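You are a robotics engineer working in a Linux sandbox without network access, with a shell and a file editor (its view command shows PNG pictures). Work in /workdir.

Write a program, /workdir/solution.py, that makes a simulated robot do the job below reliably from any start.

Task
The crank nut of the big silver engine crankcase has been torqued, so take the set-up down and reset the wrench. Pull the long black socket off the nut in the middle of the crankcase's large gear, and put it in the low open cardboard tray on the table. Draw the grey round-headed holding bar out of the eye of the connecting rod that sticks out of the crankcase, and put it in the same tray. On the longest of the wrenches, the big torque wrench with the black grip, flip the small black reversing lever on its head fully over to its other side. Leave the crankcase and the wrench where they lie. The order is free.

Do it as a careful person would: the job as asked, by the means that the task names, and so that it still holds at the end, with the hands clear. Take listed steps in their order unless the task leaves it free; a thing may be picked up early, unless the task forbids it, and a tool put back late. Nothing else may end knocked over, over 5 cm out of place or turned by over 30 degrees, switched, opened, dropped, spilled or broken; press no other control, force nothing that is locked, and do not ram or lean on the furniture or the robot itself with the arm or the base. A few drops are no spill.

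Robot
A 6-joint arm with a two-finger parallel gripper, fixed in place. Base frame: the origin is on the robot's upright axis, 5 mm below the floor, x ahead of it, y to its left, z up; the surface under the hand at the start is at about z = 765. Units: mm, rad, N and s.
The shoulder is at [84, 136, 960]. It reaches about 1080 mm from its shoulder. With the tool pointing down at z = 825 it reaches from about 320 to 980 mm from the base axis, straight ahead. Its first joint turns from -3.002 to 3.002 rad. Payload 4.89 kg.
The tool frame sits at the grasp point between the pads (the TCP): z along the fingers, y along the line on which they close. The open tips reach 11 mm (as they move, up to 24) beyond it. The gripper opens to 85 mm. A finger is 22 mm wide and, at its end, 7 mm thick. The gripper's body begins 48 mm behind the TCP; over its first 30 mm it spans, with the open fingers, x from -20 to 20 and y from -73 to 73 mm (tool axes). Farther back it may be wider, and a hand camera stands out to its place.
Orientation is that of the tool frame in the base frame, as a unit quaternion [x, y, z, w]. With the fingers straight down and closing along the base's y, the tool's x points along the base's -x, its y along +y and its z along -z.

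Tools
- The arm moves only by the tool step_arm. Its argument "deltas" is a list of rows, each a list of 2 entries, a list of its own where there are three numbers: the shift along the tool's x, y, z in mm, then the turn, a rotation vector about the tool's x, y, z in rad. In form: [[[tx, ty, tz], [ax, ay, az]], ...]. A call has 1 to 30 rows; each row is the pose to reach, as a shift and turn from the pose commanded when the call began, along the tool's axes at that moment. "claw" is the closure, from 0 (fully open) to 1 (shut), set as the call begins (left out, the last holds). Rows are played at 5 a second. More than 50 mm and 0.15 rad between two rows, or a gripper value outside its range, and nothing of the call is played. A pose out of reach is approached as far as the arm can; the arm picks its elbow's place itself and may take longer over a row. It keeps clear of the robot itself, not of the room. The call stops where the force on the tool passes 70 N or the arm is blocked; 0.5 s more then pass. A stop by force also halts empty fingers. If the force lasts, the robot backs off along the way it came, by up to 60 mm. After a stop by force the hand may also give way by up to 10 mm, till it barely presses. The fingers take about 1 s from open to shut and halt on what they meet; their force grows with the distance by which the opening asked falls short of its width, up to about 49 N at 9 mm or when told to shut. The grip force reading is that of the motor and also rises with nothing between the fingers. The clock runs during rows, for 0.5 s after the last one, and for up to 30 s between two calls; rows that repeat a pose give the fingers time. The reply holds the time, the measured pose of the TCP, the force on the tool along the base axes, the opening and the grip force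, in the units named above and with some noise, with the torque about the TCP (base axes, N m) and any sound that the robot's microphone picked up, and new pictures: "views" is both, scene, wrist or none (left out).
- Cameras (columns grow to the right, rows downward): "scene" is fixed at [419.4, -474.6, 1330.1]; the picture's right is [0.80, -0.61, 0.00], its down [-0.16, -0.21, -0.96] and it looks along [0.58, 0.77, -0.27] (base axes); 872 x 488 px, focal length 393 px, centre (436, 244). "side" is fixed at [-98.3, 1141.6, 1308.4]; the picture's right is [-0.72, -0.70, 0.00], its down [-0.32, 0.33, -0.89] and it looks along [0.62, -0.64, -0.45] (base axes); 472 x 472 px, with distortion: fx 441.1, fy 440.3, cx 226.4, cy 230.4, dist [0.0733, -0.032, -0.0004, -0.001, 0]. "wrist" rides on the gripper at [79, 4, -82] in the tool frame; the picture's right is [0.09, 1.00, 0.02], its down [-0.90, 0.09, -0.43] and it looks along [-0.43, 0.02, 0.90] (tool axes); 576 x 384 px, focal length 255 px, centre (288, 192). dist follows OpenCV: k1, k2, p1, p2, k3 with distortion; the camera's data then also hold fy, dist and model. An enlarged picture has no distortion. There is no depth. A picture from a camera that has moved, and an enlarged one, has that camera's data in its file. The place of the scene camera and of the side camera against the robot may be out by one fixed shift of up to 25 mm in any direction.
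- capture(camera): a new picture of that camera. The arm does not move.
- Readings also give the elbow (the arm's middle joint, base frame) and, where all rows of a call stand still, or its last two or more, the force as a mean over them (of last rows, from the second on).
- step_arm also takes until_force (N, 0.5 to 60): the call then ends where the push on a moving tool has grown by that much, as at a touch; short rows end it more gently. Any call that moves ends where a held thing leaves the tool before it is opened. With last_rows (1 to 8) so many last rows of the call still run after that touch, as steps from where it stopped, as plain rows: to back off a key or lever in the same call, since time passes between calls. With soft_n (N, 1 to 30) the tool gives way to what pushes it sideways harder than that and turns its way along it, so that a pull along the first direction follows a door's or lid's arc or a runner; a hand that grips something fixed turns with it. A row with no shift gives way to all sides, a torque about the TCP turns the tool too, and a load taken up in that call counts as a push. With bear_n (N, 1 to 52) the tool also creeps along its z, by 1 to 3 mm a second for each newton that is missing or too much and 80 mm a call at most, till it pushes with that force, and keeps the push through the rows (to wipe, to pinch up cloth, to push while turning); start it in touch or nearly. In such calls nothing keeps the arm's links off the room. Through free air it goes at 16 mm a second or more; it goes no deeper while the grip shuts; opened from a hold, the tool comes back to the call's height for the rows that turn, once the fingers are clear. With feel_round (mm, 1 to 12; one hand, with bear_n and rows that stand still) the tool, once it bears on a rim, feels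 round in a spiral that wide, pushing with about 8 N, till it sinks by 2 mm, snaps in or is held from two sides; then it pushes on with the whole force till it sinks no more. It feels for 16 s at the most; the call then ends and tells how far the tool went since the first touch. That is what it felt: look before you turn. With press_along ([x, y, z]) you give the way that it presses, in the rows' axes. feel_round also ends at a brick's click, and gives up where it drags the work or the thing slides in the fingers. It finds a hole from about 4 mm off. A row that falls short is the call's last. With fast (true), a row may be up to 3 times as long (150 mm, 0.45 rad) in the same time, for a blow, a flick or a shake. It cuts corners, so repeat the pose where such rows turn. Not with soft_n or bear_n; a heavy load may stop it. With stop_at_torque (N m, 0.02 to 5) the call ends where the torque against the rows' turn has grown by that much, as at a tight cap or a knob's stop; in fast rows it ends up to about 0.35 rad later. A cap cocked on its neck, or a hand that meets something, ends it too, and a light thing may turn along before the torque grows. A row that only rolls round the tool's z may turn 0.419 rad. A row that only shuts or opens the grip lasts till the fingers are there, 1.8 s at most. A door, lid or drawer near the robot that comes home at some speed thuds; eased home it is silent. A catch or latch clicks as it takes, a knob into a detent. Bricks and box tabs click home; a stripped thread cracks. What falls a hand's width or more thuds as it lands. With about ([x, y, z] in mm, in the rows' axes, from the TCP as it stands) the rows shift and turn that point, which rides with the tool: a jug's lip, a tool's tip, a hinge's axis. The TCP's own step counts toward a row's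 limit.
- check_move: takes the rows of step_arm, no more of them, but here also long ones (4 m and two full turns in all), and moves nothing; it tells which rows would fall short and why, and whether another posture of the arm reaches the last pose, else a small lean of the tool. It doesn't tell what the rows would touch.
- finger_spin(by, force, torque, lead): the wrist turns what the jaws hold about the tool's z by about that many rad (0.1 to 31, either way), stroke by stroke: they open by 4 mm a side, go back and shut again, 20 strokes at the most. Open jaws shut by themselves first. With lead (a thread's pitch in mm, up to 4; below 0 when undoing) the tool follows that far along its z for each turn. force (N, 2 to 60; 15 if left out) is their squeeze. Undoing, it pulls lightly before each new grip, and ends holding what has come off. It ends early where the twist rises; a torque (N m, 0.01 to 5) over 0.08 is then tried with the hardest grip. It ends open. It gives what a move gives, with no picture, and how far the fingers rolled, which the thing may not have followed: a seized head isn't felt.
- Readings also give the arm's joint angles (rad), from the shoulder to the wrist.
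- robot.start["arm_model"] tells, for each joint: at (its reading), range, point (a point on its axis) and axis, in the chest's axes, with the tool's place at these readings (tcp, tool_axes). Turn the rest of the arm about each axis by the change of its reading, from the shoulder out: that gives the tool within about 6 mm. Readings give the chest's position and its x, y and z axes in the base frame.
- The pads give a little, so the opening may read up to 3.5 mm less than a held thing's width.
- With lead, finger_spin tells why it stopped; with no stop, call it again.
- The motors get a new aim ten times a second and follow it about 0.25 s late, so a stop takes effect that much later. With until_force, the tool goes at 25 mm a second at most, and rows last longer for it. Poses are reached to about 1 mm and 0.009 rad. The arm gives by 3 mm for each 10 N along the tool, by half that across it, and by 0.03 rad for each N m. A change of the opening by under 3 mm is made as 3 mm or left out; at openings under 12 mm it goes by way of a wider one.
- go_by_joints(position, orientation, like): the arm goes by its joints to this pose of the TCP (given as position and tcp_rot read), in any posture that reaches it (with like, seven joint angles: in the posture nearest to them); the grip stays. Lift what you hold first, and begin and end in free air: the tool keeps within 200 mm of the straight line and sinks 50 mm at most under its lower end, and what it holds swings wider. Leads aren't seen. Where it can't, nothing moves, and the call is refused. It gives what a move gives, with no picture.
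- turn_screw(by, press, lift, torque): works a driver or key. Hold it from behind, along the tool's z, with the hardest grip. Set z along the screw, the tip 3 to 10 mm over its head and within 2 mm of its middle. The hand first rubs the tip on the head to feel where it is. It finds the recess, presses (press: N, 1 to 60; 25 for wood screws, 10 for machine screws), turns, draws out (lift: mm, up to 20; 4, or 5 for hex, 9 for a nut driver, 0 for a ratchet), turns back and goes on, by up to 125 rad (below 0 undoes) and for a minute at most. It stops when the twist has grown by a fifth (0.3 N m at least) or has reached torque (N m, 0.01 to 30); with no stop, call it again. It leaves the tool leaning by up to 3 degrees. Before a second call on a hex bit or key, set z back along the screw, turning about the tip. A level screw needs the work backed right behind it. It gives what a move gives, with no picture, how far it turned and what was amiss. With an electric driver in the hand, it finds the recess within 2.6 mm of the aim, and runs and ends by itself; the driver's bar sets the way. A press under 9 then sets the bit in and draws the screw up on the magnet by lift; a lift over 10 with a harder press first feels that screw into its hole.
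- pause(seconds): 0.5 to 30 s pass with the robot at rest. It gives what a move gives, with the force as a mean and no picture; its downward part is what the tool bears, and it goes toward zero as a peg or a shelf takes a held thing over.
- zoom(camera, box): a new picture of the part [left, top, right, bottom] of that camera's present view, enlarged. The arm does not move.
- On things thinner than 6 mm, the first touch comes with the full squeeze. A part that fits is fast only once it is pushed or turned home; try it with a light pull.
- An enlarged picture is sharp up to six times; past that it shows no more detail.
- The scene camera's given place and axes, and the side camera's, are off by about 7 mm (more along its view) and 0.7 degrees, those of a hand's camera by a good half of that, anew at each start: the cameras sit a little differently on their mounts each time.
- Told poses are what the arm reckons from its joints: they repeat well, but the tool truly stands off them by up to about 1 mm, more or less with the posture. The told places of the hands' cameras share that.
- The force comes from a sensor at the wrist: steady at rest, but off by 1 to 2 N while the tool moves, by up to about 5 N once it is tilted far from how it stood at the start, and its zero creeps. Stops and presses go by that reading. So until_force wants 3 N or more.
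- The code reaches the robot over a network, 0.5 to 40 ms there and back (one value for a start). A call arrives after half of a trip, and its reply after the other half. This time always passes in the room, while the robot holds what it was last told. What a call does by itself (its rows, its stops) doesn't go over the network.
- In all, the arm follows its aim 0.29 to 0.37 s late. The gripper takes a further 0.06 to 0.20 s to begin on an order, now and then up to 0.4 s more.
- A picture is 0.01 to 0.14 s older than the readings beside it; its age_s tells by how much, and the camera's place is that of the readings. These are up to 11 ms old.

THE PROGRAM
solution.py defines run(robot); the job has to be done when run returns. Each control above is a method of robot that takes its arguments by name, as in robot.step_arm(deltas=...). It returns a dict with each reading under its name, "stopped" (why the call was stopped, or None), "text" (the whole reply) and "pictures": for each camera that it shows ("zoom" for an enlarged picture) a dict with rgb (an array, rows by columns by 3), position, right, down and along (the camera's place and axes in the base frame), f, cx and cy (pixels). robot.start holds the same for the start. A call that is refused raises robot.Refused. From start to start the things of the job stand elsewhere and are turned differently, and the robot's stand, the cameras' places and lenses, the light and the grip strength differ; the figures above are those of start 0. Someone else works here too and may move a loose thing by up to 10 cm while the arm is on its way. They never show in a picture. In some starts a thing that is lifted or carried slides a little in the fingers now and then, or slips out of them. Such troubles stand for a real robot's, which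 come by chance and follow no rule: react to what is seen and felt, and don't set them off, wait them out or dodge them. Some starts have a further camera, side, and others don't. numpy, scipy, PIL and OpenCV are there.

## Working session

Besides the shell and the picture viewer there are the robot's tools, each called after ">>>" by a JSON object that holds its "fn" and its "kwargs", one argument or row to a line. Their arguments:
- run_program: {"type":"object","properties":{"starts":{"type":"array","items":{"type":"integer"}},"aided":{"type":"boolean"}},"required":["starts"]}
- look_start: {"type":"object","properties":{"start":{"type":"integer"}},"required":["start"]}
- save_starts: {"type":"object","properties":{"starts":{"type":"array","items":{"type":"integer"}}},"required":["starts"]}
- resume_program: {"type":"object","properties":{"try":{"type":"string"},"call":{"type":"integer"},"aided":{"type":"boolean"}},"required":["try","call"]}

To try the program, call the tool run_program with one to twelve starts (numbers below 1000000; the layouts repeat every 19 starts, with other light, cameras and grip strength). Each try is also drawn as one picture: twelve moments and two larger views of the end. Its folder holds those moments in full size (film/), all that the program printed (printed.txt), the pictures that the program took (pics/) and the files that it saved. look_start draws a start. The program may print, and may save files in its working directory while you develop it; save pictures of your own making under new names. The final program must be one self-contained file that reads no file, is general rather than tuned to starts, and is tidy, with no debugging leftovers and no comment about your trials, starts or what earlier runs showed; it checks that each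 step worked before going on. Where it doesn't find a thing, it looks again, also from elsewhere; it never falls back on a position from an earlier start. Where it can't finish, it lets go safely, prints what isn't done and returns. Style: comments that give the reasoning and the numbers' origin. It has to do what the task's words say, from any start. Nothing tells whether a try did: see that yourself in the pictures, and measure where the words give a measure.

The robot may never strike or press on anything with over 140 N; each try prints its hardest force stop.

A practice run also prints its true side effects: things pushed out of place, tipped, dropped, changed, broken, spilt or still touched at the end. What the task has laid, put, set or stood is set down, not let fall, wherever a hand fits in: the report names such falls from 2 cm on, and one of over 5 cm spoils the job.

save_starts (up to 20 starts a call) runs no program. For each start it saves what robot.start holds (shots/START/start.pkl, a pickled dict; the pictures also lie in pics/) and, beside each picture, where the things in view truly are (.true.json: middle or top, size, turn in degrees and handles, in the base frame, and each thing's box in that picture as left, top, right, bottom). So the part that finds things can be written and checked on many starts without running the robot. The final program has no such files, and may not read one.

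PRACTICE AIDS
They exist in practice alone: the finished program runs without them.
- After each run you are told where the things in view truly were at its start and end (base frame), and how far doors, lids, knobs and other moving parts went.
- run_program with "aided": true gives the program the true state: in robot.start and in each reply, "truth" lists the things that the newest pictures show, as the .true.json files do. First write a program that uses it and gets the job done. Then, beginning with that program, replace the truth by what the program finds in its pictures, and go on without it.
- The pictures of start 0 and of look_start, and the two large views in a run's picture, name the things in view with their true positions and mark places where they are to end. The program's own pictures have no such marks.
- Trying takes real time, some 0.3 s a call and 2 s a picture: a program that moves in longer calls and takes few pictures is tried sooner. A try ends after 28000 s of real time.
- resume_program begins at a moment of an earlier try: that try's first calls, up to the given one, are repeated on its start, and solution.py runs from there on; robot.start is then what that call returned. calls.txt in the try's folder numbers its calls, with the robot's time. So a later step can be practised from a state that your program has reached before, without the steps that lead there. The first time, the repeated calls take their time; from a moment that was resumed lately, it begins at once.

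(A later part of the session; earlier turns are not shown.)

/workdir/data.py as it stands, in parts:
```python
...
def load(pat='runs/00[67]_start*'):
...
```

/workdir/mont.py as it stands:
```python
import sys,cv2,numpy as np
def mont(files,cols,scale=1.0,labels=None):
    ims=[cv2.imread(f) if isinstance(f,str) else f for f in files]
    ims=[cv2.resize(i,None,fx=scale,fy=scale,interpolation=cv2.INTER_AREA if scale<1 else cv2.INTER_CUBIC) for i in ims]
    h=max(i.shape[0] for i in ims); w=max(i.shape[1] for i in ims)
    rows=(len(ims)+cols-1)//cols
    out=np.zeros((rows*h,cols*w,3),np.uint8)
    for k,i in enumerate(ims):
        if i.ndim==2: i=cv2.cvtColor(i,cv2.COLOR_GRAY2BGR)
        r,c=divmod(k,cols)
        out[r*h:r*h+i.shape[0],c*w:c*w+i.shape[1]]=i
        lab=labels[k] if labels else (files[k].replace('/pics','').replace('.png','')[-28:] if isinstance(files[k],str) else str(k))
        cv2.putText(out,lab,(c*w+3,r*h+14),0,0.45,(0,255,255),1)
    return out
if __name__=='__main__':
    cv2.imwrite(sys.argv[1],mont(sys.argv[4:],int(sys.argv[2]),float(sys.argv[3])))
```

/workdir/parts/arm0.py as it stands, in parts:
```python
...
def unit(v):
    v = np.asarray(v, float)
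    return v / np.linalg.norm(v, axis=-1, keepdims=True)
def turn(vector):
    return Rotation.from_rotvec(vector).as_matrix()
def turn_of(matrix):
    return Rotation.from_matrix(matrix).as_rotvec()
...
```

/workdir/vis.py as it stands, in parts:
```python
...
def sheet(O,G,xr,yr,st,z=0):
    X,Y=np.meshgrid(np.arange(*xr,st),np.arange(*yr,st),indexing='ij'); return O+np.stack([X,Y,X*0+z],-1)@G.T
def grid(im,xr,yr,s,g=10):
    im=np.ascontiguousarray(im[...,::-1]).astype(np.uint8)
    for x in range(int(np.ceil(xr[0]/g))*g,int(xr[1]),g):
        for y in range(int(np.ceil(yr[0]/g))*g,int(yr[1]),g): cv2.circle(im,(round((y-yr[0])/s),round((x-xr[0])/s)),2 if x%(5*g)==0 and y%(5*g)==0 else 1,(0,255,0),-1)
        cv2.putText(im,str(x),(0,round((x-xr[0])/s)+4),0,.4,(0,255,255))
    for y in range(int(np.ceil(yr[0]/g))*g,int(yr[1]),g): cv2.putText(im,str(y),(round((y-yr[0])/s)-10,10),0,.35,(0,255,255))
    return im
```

View /workdir/v/a.png

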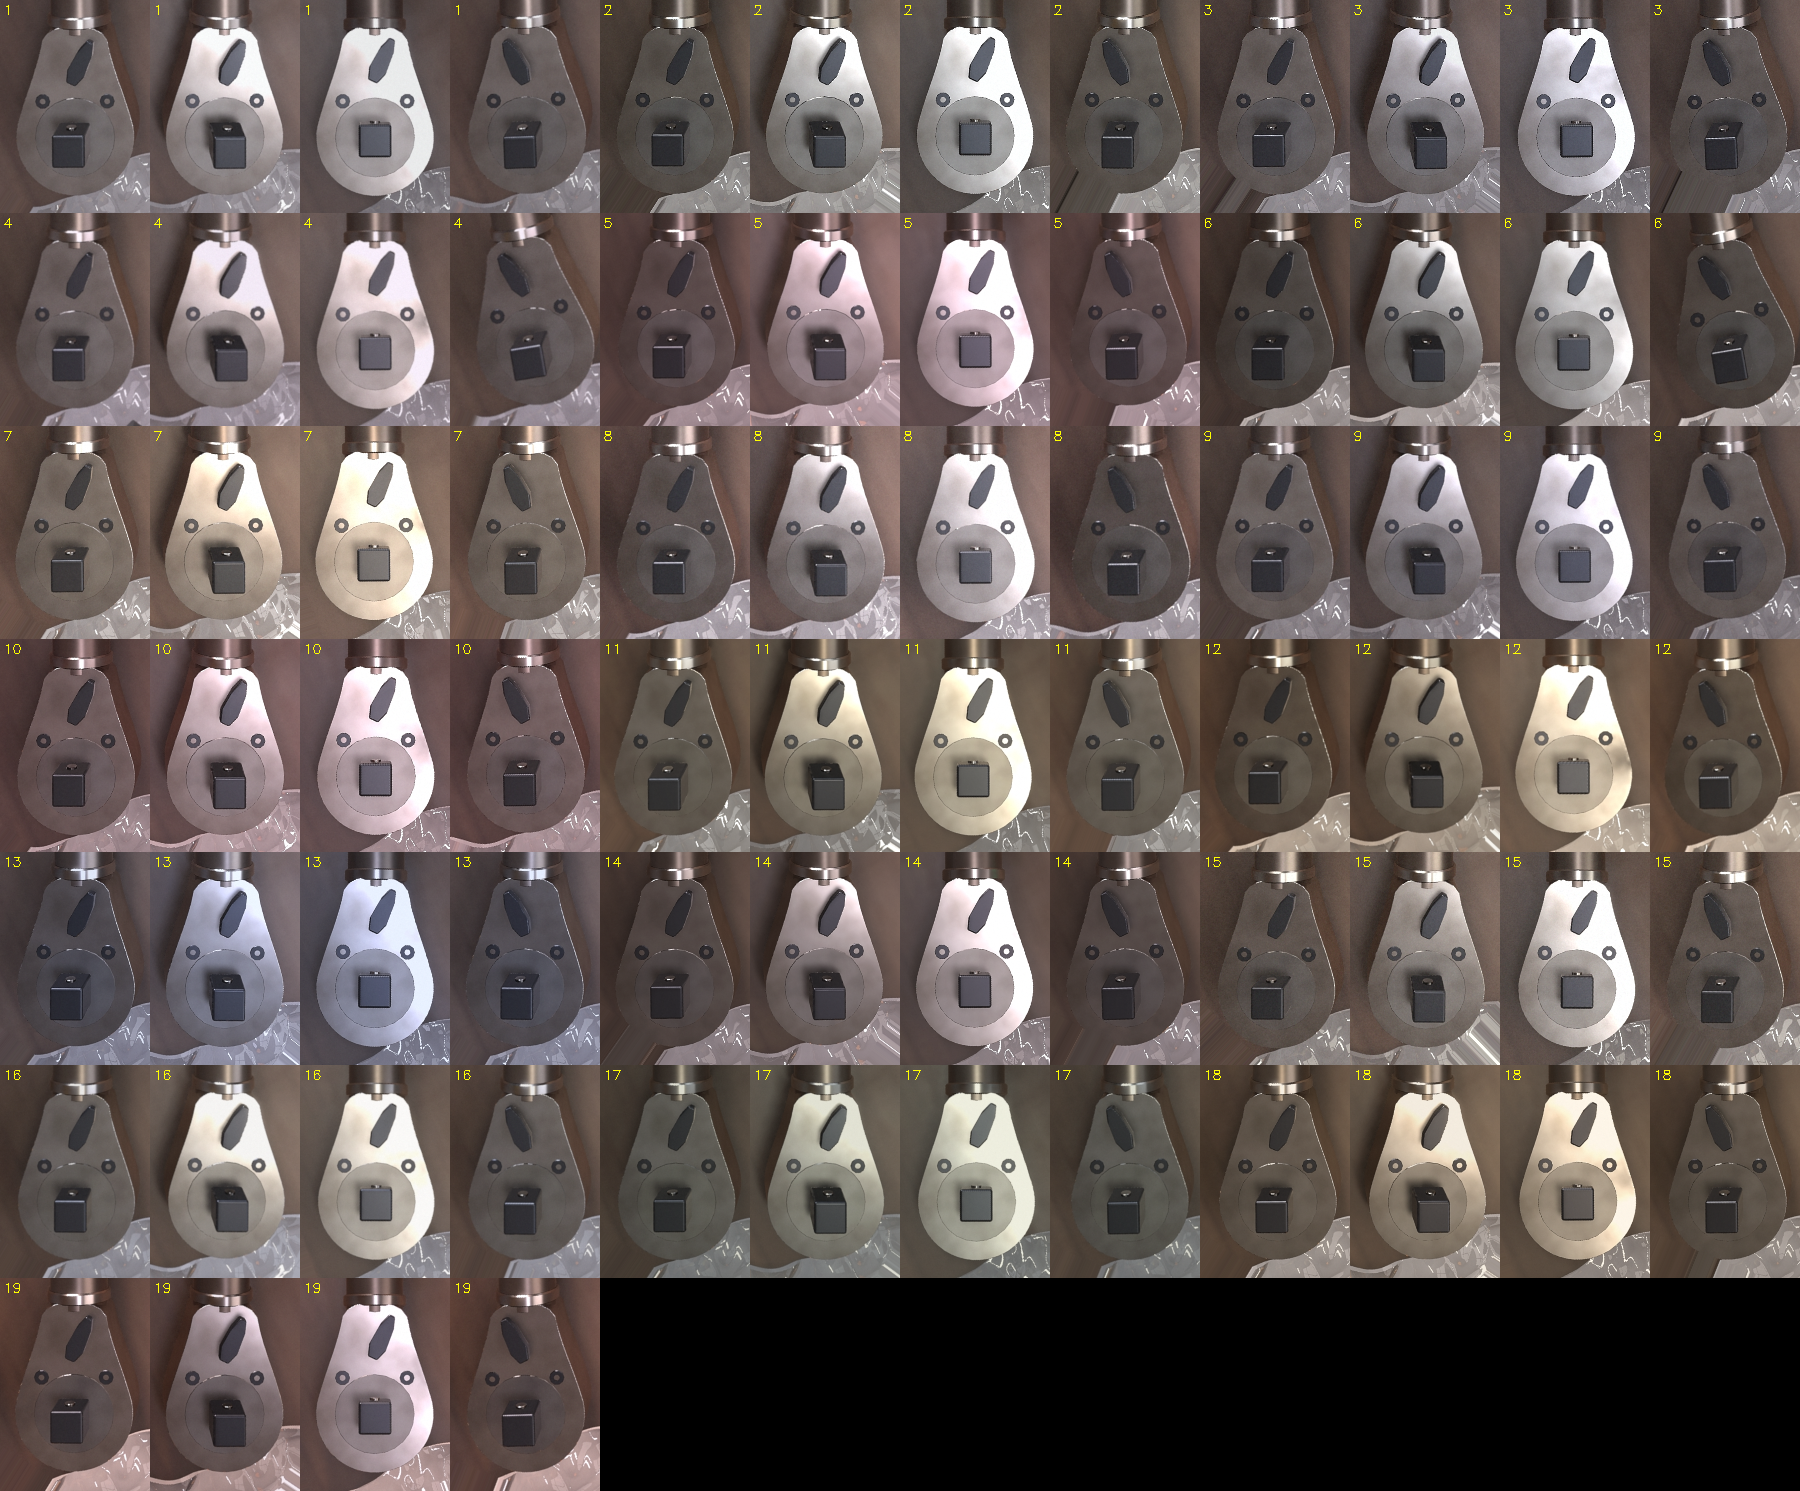

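View /workdir/v/b.png

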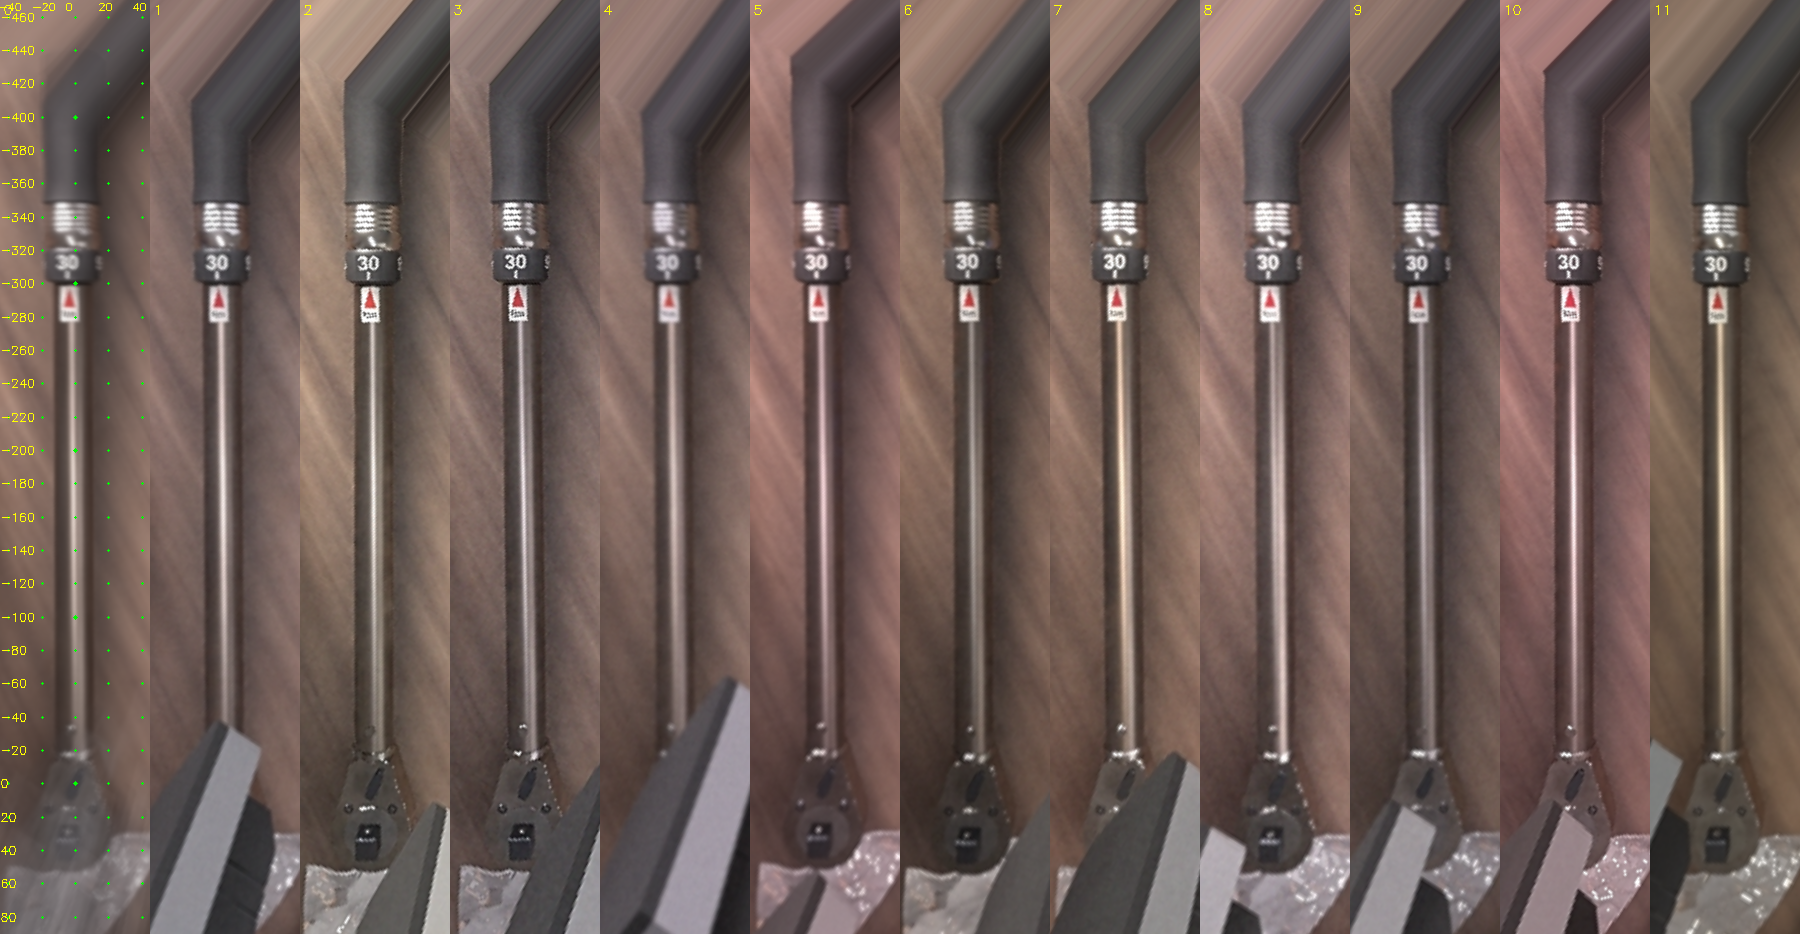

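```bash
cd /workdir && cat > t6.py <<'E'
from vis import *
DD=load(); XX,H=pickle.load(open('ba_f.pkl','rb'))
ims=[];lab=[];W=[]
for s,D in DD.items():
    ims.append(D['by']['tray'][s%2]['rgb'][...,::-1]); lab.append(str(s))
    print(s,D['T']['low cardboard tray']['size'],D['T']['low cardboard tray']['yaw'],D['T']['card tray']['yaw'])
cv2.imwrite('v/a.png',mont(ims,5,.62,lab))
ims=[];lab=[]
for s in (1,2,4,7,12):
    D=DD[s]
    for p in D['by']['bar']+D['by']['held_socket']+D['by']['held_bar']+D['by']['done']: ims.append(p['rgb'][...,::-1]); lab.append(str(s))
cv2.imwrite('v/b.png',mont(ims,5,.62,lab))
E
python t6.py
```

```text
1 [175.0, 213.0, 48.0] -69.0 -69.0
2 [179.0, 219.0, 49.0] -100.0 -100.0
3 [186.0, 227.0, 51.0] -37.0 -37.0
4 [180.0, 220.0, 50.0] -28.0 -28.0
5 [178.0, 217.0, 49.0] 149.0 149.0
6 [187.0, 229.0, 52.0] 152.0 152.0
7 [180.0, 220.0, 50.0] -91.0 -91.0
8 [179.0, 219.0, 49.0] -24.0 -24.0
9 [177.0, 216.0, 49.0] 133.0 133.0
10 [183.0, 224.0, 51.0] -134.0 -134.0
11 [181.0, 221.0, 50.0] 1.0 1.0
12 [186.0, 227.0, 51.0] -96.0 -96.0
13 [185.0, 226.0, 51.0] 38.0 38.0
14 [184.0, 225.0, 51.0] -65.0 -65.0
15 [179.0, 218.0, 49.0] -120.0 -120.0
16 [183.0, 223.0, 50.0] -172.0 -172.0
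17 [188.0, 229.0, 52.0] -62.0 -62.0
18 [175.0, 214.0, 48.0] -173.0 -173.0
19 [177.0, 216.0, 49.0] 134.0 134.0
```

View /workdir/v/a.png

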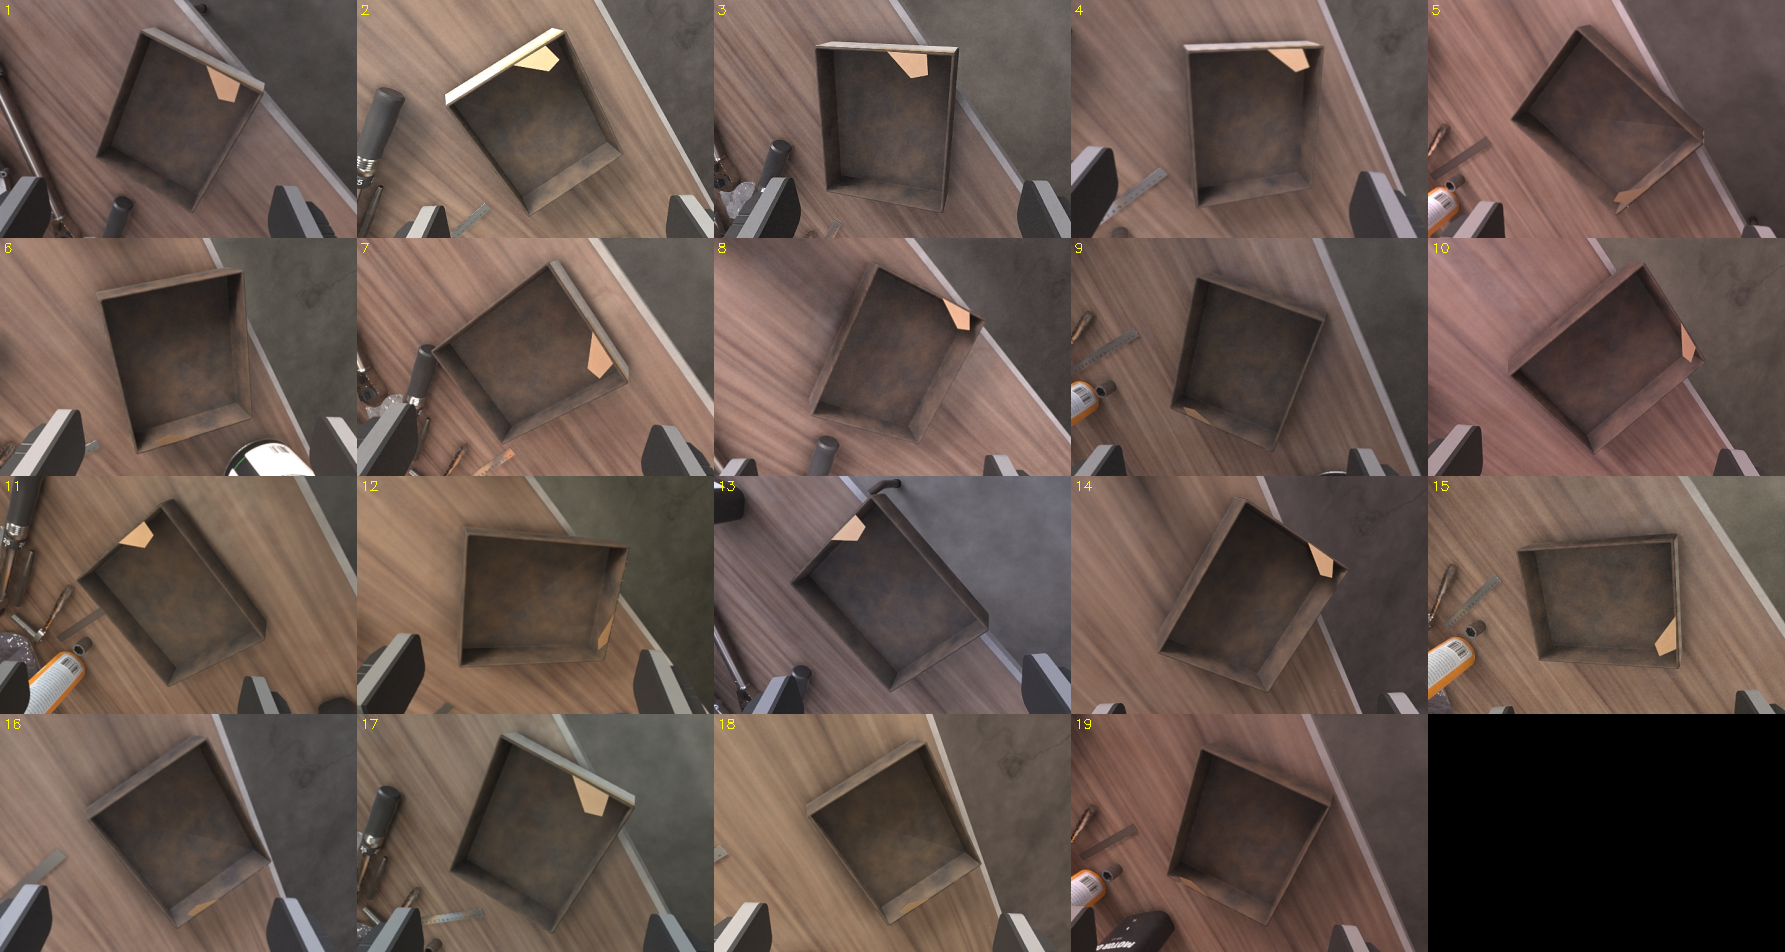

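View /workdir/v/b.png

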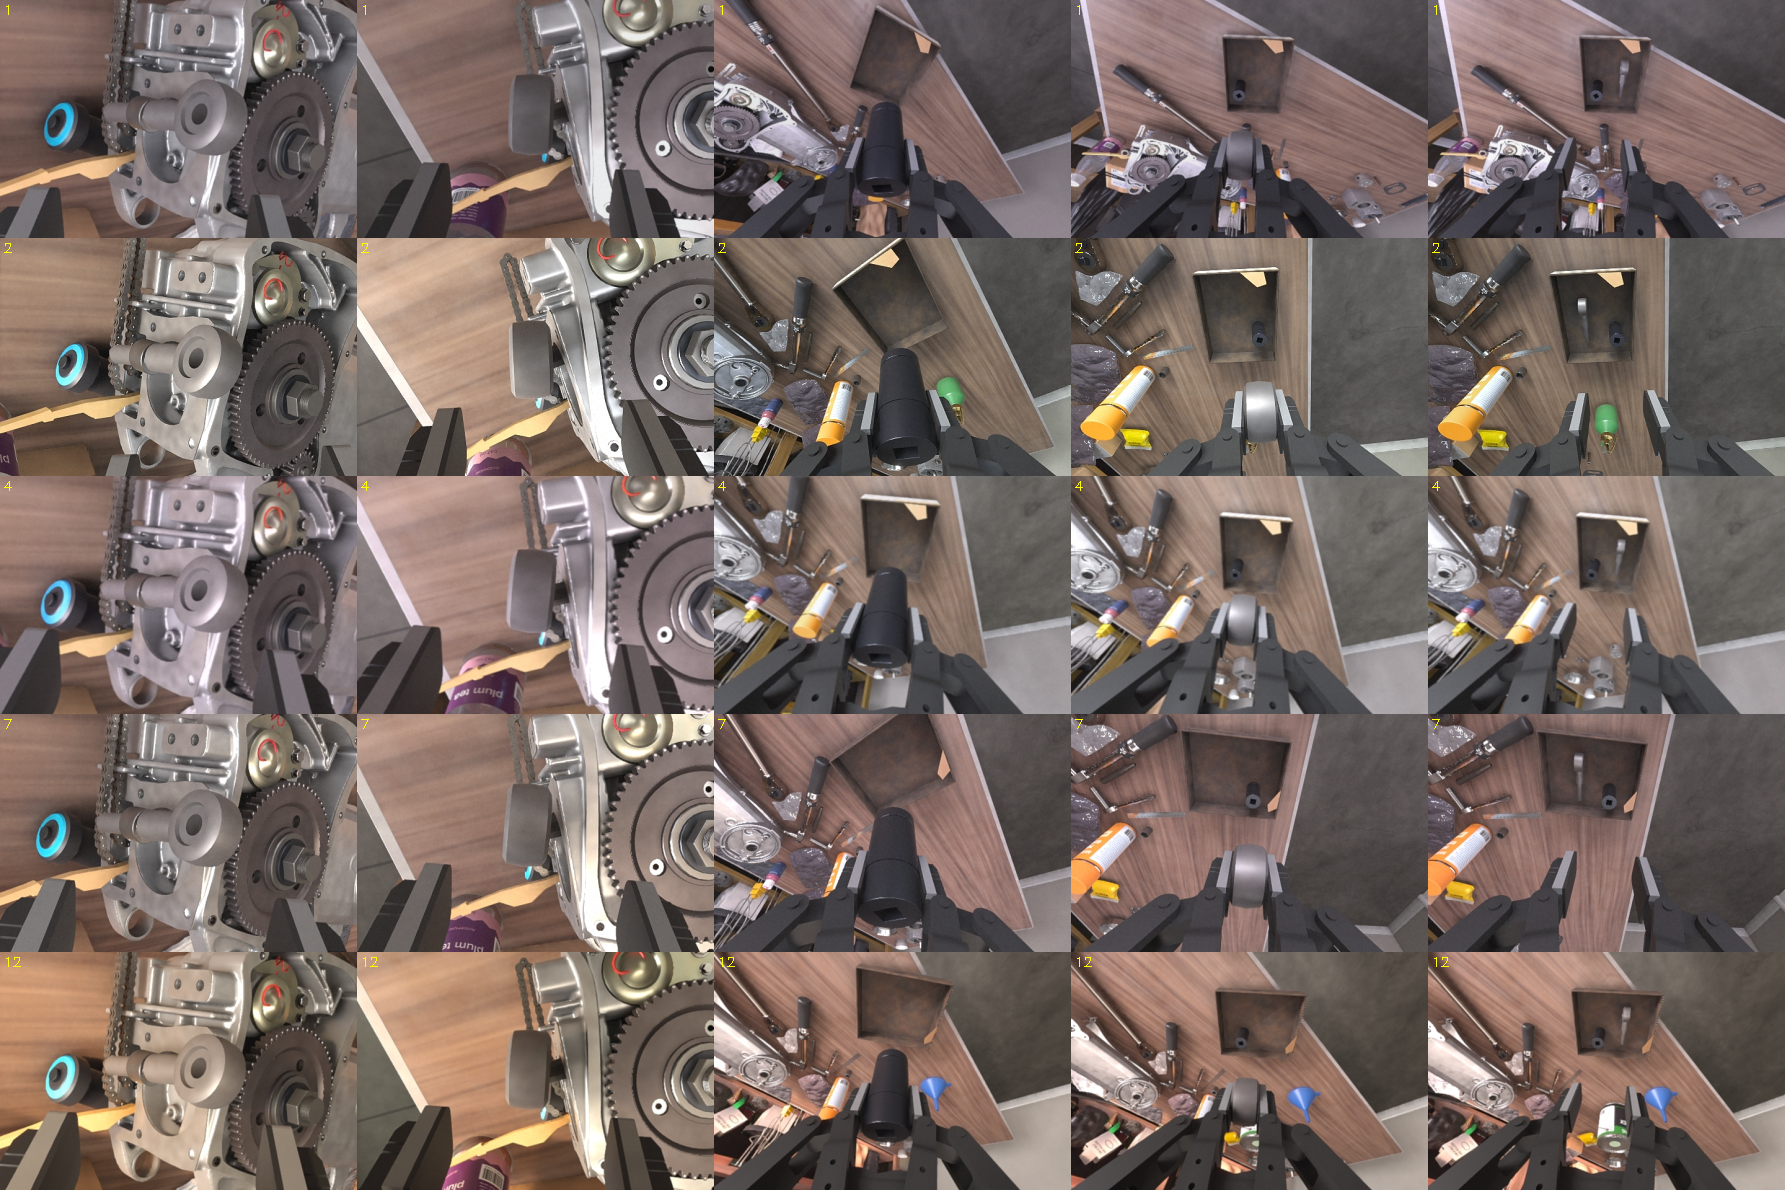

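```bash
cd /workdir && cat > pc.py <<'E'
from data import *
from scipy.optimize import least_squares
import time
TAU=2*np.pi
class Picture:
    def __init__(self, data, p, R, opening, mount=np.zeros(6), held=None):
        self.rgb=data['rgb']
        self.log = np.log(data["rgb"].astype(np.float32) + 12)
        self.f, self.centre = data["f"], np.array([data["cx"], data["cy"]]) - 0.5
        self.R = R
        self.told_eye = np.array(data["position"])
        self.told_axes = turn(turn_of(np.column_stack([data["right"], data["down"], data["along"]])))
        self.correct(mount)
        self.layers = {}
        hand = np.zeros(self.log.shape[:2], np.uint8)
        tip=24-13*(opening/85)**2
        for side in (-1, 1):
            for xs, ys, zs in (((-14, 14), (opening / 2 - 3, opening / 2 + 17), (-30, tip+4)), ((-23, 23), (opening/2-12, min(76,opening/2+45)), (-55, tip-40))):
                box = np.array([[x, side * y, z] for x in xs for y in ys for z in zs])
                cv2.fillConvexPoly(hand, cv2.convexHull(self.pixels(p + box @ R.T).astype(np.int32)), 1)
        self.hidden = hand > 0
    def correct(self, mount):
        self.eye = self.told_eye + self.R @ mount[:3]
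        self.axes = self.told_axes @ turn(mount[3:])
    def pixels(self, points):
        q = (points - self.eye) @ self.axes
        return q[..., :2] / np.maximum(q[..., 2:], 1) * self.f + self.centre
    def read(self, points, colour, blur):
        blur = round(max(0.5, blur * self.f / np.linalg.norm(points[:,0].mean(0) - self.eye)), 1)
        if (colour, blur) not in self.layers:
            layer = cv2.GaussianBlur(self.log @ np.float32(colour), (0, 0), blur)
            self.layers[colour, blur] = np.where(self.hidden, np.float32("nan"), layer)
        return cv2.remap(self.layers[colour, blur], self.pixels(points).astype(np.float32), None, cv2.INTER_LINEAR, borderValue=np.nan)
RED, BLUE, GREY = (1,0,0),(0,0,1),(1/3,1/3,1/3)
def placed(points, poses):
    poses = np.atleast_2d(poses)
    c, s = np.cos(poses[:, 3:4]), np.sin(poses[:, 3:4])
    x, y, z = points.T
    size = poses[:, None, 4:5] if poses.shape[1] > 4 else 1
    return poses[:, None, :3] + size * np.stack([c * x - s * y, s * x + c * y, z + 0 * c], -1)
def climb(score, guess, spread, rounds=10):
    rng = np.random.default_rng(0)
    trials = guess + np.multiply(spread, rng.standard_normal((400, len(guess))))
    trials[0]=guess
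    for _ in range(rounds):
        scores = score(trials)
        best = trials[np.argsort(-scores)[:25]]
        trials = best[:8].mean(0) + rng.standard_normal((200, 25)) @ (best - best.mean(0)) / 4.5
        trials[0] = best[0]
    return scores.max(), best[0]
class Pattern:
    def __init__(self, dark, light, colour, contrast):
        self.points, self.colour, self.contrast = np.vstack([dark, light]), colour, contrast
    def votes(self, picture, poses, blur):
        dark, light = np.split(picture.read(placed(self.points, poses), self.colour, blur), 2, axis=1)
        return np.nan_to_num(np.tanh((light - dark) / self.contrast))
    def score(self, pictures, poses, blur):
        return np.mean([self.votes(p, poses, blur).mean(1) for p in pictures],0)
    def fit(self, pictures, guess, spread, blur):
        return climb(lambda poses: self.score(pictures, poses, blur), guess, spread)
    def scan(self, picture, places, yaws, blur, keep=4, apart=60):
        places = places[np.isfinite(picture.read(places[:, None], self.colour, blur)[:, 0])]
        scores = np.array([self.score([picture], np.c_[places, np.full(len(places), yaw)], blur) for yaw in yaws])
        top, found = scores.max(0), []
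        for _ in range(keep):
            i = top.argmax()
            found.append(np.r_[places[i], yaws[scores[:, i].argmax()]])
            top[np.linalg.norm(places - places[i], axis=1) < apart] = -1
        return found
def lattice(centre, reach, step):
    a = np.arange(-reach, reach + step, step)
    xy = np.stack(np.meshgrid(a, a, [0]), -1).reshape(-1, 3)
    return centre + xy[np.linalg.norm(xy, axis=1) <= reach]
def circle(radius, count, centre=(0,0,0)):
    a = np.arange(count) * TAU / count
    return np.add(centre, radius * np.c_[np.cos(a), np.sin(a), 0 * a])
def flat(xy, z=0): return np.c_[xy, np.full(len(xy), float(z))]
XX,H=pickle.load(open('ba_f.pkl','rb'))
def mount(s): return XX[s][6:12]*[1,1,1,.001,.001,.001]
def pic(p,s=None,w=85): return Picture(p,p['tcp'],p['R'],w,np.zeros(6) if s is None else mount(s))
def wrap(a,p=TAU): return (a+p/2)%p-p/2
E
cat > t7.py <<'E'
from pc import *
DD=load()
TILT=turn([0,-np.radians(26.6),0])
gasket=flat([(-112,40),(-109,10),(-95,-40),(-87,-62),(-66,-80),(-50,-72),(-30,-65),(0,-62),(30,-56),(56,-30),(58,0),(70,32),(72,55),(45,76),(25,69),(-15,58),(-40,57),(-75,57),(-106,62)])
gear=unit(gasket)*44
socket=np.array([[0,0,z] for z in(30,50,70,85)]*2,float)
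outer=gasket[[0,1,2,3,4,12,13,18]]
dark=np.vstack([gear,outer+unit(outer)*22,socket,[[48,47,0]]*2]); light=np.vstack([gasket,outer,circle(42,8),gasket[[11,13]]])
CASE=Pattern(dark@TILT.T,light@TILT.T,BLUE,.6)
ims=[]
for s,D in DD.items():
  for p in D['by']['survey']:
    P=pic(p); t=time.time()
    c=CASE.scan(P,lattice([60,0,765+156],1080,12),np.arange(30)*TAU/30,4)
    r=sorted([CASE.fit([P],g,[6,6,8,.1],2.5) for g in c],key=lambda r:-r[0])
    O=D['O']-D['G'][:,2]*4.3
    vis=np.isfinite(P.read(placed(CASE.points,np.r_[O,D['yaw']]),BLUE,2)).mean()
    print(s,'vis %.2f'%vis,[(round(float(a),2),int(np.linalg.norm(b[:3]-O)),int(np.degrees(wrap(b[3]-D['yaw'])))) for a,b in r],'%.1fs'%(time.time()-t))
  im=P.rgb[...,::-1].copy(); im[P.hidden,2]=200; ims.append(im)
  if s<7:
    P=pic(D['by']['done'][0],s,40);im=P.rgb[...,::-1].copy(); im[P.hidden,2]=200; ims.append(im)
cv2.imwrite('v/a.png',mont(ims[:16],4,.6))
E
python t7.py
```

```text
1 vis 0.00 [(0.44, 464, -21), (0.37, 269, 40), (0.36, 452, -54), (0.34, 496, -88)] 0.7s
1 vis 1.00 [(0.56, 11, 0), (0.52, 221, -17), (0.51, 172, 167), (0.49, 107, 10)] 0.7s
2 vis 1.00 [(0.6, 8, 0), (0.51, 264, 115), (0.5, 318, -40), (0.49, 185, -64)] 0.5s
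2 vis 1.00 [(0.58, 208, -13), (0.54, 100, 109), (0.53, 110, 10), (0.52, 39, 57)] 0.5s
3 vis 0.59 [(0.53, 256, -30), (0.49, 158, 19), (0.49, 121, 109), (0.45, 238, -165)] 0.5s
3 vis 0.34 [(0.47, 232, -23), (0.47, 202, 23), (0.42, 317, -13), (0.37, 453, 36)] 0.5s
4 vis 0.34 [(0.48, 256, -24), (0.43, 175, -46), (0.39, 315, -103), (0.35, 317, -48)] 0.6s
4 vis 0.53 [(0.51, 295, 0), (0.48, 354, 16), (0.47, 211, -169), (0.46, 153, -63)] 0.6s
5 vis 0.68 [(0.46, 285, -169), (0.44, 165, 18), (0.43, 257, 161), (0.43, 179, -50)] 0.6s
5 vis 0.18 [(0.47, 252, -24), (0.43, 227, -8), (0.43, 586, 7), (0.34, 395, -153)] 0.6s
6 vis 0.55 [(0.51, 425, 29), (0.48, 255, -28), (0.46, 169, -45), (0.44, 377, -57)] 0.6s
6 vis 0.39 [(0.47, 229, -32), (0.43, 216, -60), (0.35, 522, 112), (0.35, 605, 81)] 0.6s
7 vis 1.00 [(0.59, 22, 0), (0.49, 348, -70), (0.47, 190, 107), (0.42, 358, -155)] 0.5s
7 vis 1.00 [(0.63, 9, 6), (0.62, 186, -157), (0.46, 123, -154), (0.44, 268, 86)] 0.5s
8 vis 1.00 [(0.64, 19, 0), (0.48, 197, -171), (0.47, 377, -179), (0.46, 104, -167)] 0.6s
8 vis 1.00 [(0.67, 8, 0), (0.55, 408, -76), (0.53, 200, 67), (0.52, 235, -19)] 0.7s
9 vis 0.96 [(0.63, 4, 0), (0.51, 157, 26), (0.48, 124, 19), (0.43, 308, -81)] 0.6s
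9 vis 0.47 [(0.47, 358, 43), (0.44, 229, -23), (0.43, 230, -30), (0.41, 198, -102)] 0.5s
10 vis 1.00 [(0.61, 21, 0), (0.5, 124, 153), (0.47, 336, -158), (0.46, 329, 6)] 0.7s
10 vis 1.00 [(0.65, 11, 0), (0.53, 213, -152), (0.53, 143, 94), (0.5, 141, -70)] 0.6s
11 vis 0.61 [(0.57, 133, 17), (0.49, 9, -3), (0.43, 131, -174), (0.42, 184, -5)] 0.6s
11 vis 0.64 [(0.56, 199, -155), (0.52, 156, 107), (0.49, 344, 15), (0.46, 297, 0)] 0.5s
12 vis 1.00 [(0.62, 27, -1), (0.5, 328, 12), (0.5, 271, 33), (0.44, 230, 160)] 0.6s
12 vis 1.00 [(0.61, 8, -1), (0.55, 217, 67), (0.5, 163, -79), (0.47, 155, 22)] 0.7s
13 vis 0.59 [(0.52, 255, -36), (0.48, 315, -89), (0.46, 164, 26), (0.45, 277, -101)] 0.6s
13 vis 0.34 [(0.44, 427, -42), (0.43, 247, -25), (0.4, 245, -97), (0.4, 198, -100)] 0.6s
14 vis 1.00 [(0.73, 14, 0), (0.58, 73, 173), (0.55, 142, -130), (0.53, 217, -16)] 0.6s
14 vis 1.00 [(0.61, 182, -155), (0.57, 17, 7), (0.49, 255, -162), (0.44, 266, 87)] 0.6s
15 vis 1.00 [(0.68, 9, -1), (0.57, 176, -159), (0.5, 133, 16), (0.49, 166, -144)] 0.5s
15 vis 1.00 [(0.68, 8, -1), (0.53, 232, -12), (0.5, 155, -159), (0.47, 595, 57)] 0.5s
16 vis 1.00 [(0.59, 7, 0), (0.48, 232, 115), (0.46, 455, 0), (0.45, 172, -67)] 0.5s
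16 vis 1.00 [(0.66, 9, 0), (0.57, 245, 49), (0.53, 170, -158), (0.49, 69, 110)] 0.6s
17 vis 0.38 [(0.51, 374, 31), (0.46, 233, -23), (0.43, 548, 133), (0.43, 241, -30)] 0.6s
17 vis 0.97 [(0.6, 9, -1), (0.5, 250, -40), (0.49, 157, 24), (0.43, 411, -32)] 0.6s
18 vis 0.03 [(0.44, 389, 117), (0.42, 244, 59), (0.38, 654, 103), (0.38, 599, 41)] 0.6s
18 vis 0.88 [(0.56, 17, 4), (0.47, 190, -3), (0.46, 361, 28), (0.43, 200, 179)] 0.5s
19 vis 0.92 [(0.63, 14, 0), (0.51, 188, 140), (0.5, 249, -178), (0.46, 121, 107)] 0.6s
19 vis 0.91 [(0.52, 14, -1), (0.51, 448, -14), (0.51, 197, -72), (0.5, 259, 121)] 0.6s
```

View /workdir/v/a.png

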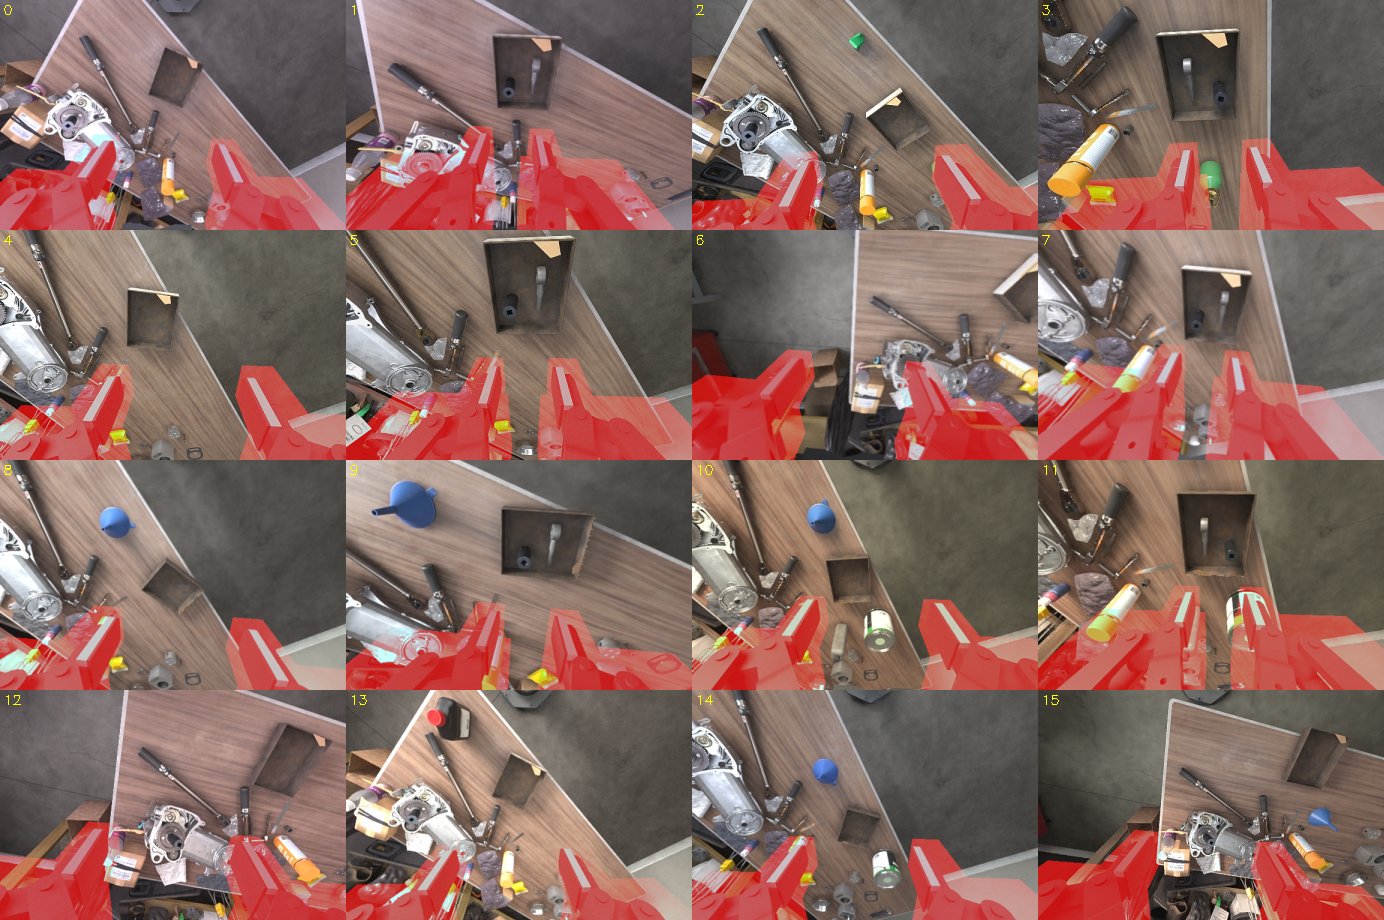

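```bash
cd /workdir && cat > t8.py <<'E'
from pc import *
from vis import sheet,grid
DD=load()
out=[]
for z in (0,-40):
  acc=[]
  for s,D in DD.items():
    for p in D['by']['survey']:
      P=pic(p,s); O=D['O']-D['G'][:,2]*4.3
      S=sheet(O,D['G'],(-170,170),(-170,400),.7,z)
      acc.append(np.stack([P.read(S,c,.1) for c in (RED,(0,1,0),BLUE)],-1))
  m=np.exp(np.nan_to_num(np.nanmean(acc,0),nan=3))-12
  out.append(grid(np.clip(m,0,255),(-170,170),(-170,400),.7,20))
cv2.imwrite('v/a.png',mont(out,2))
E
python t8.py 2>/dev/null
```

```text
(no output)
```

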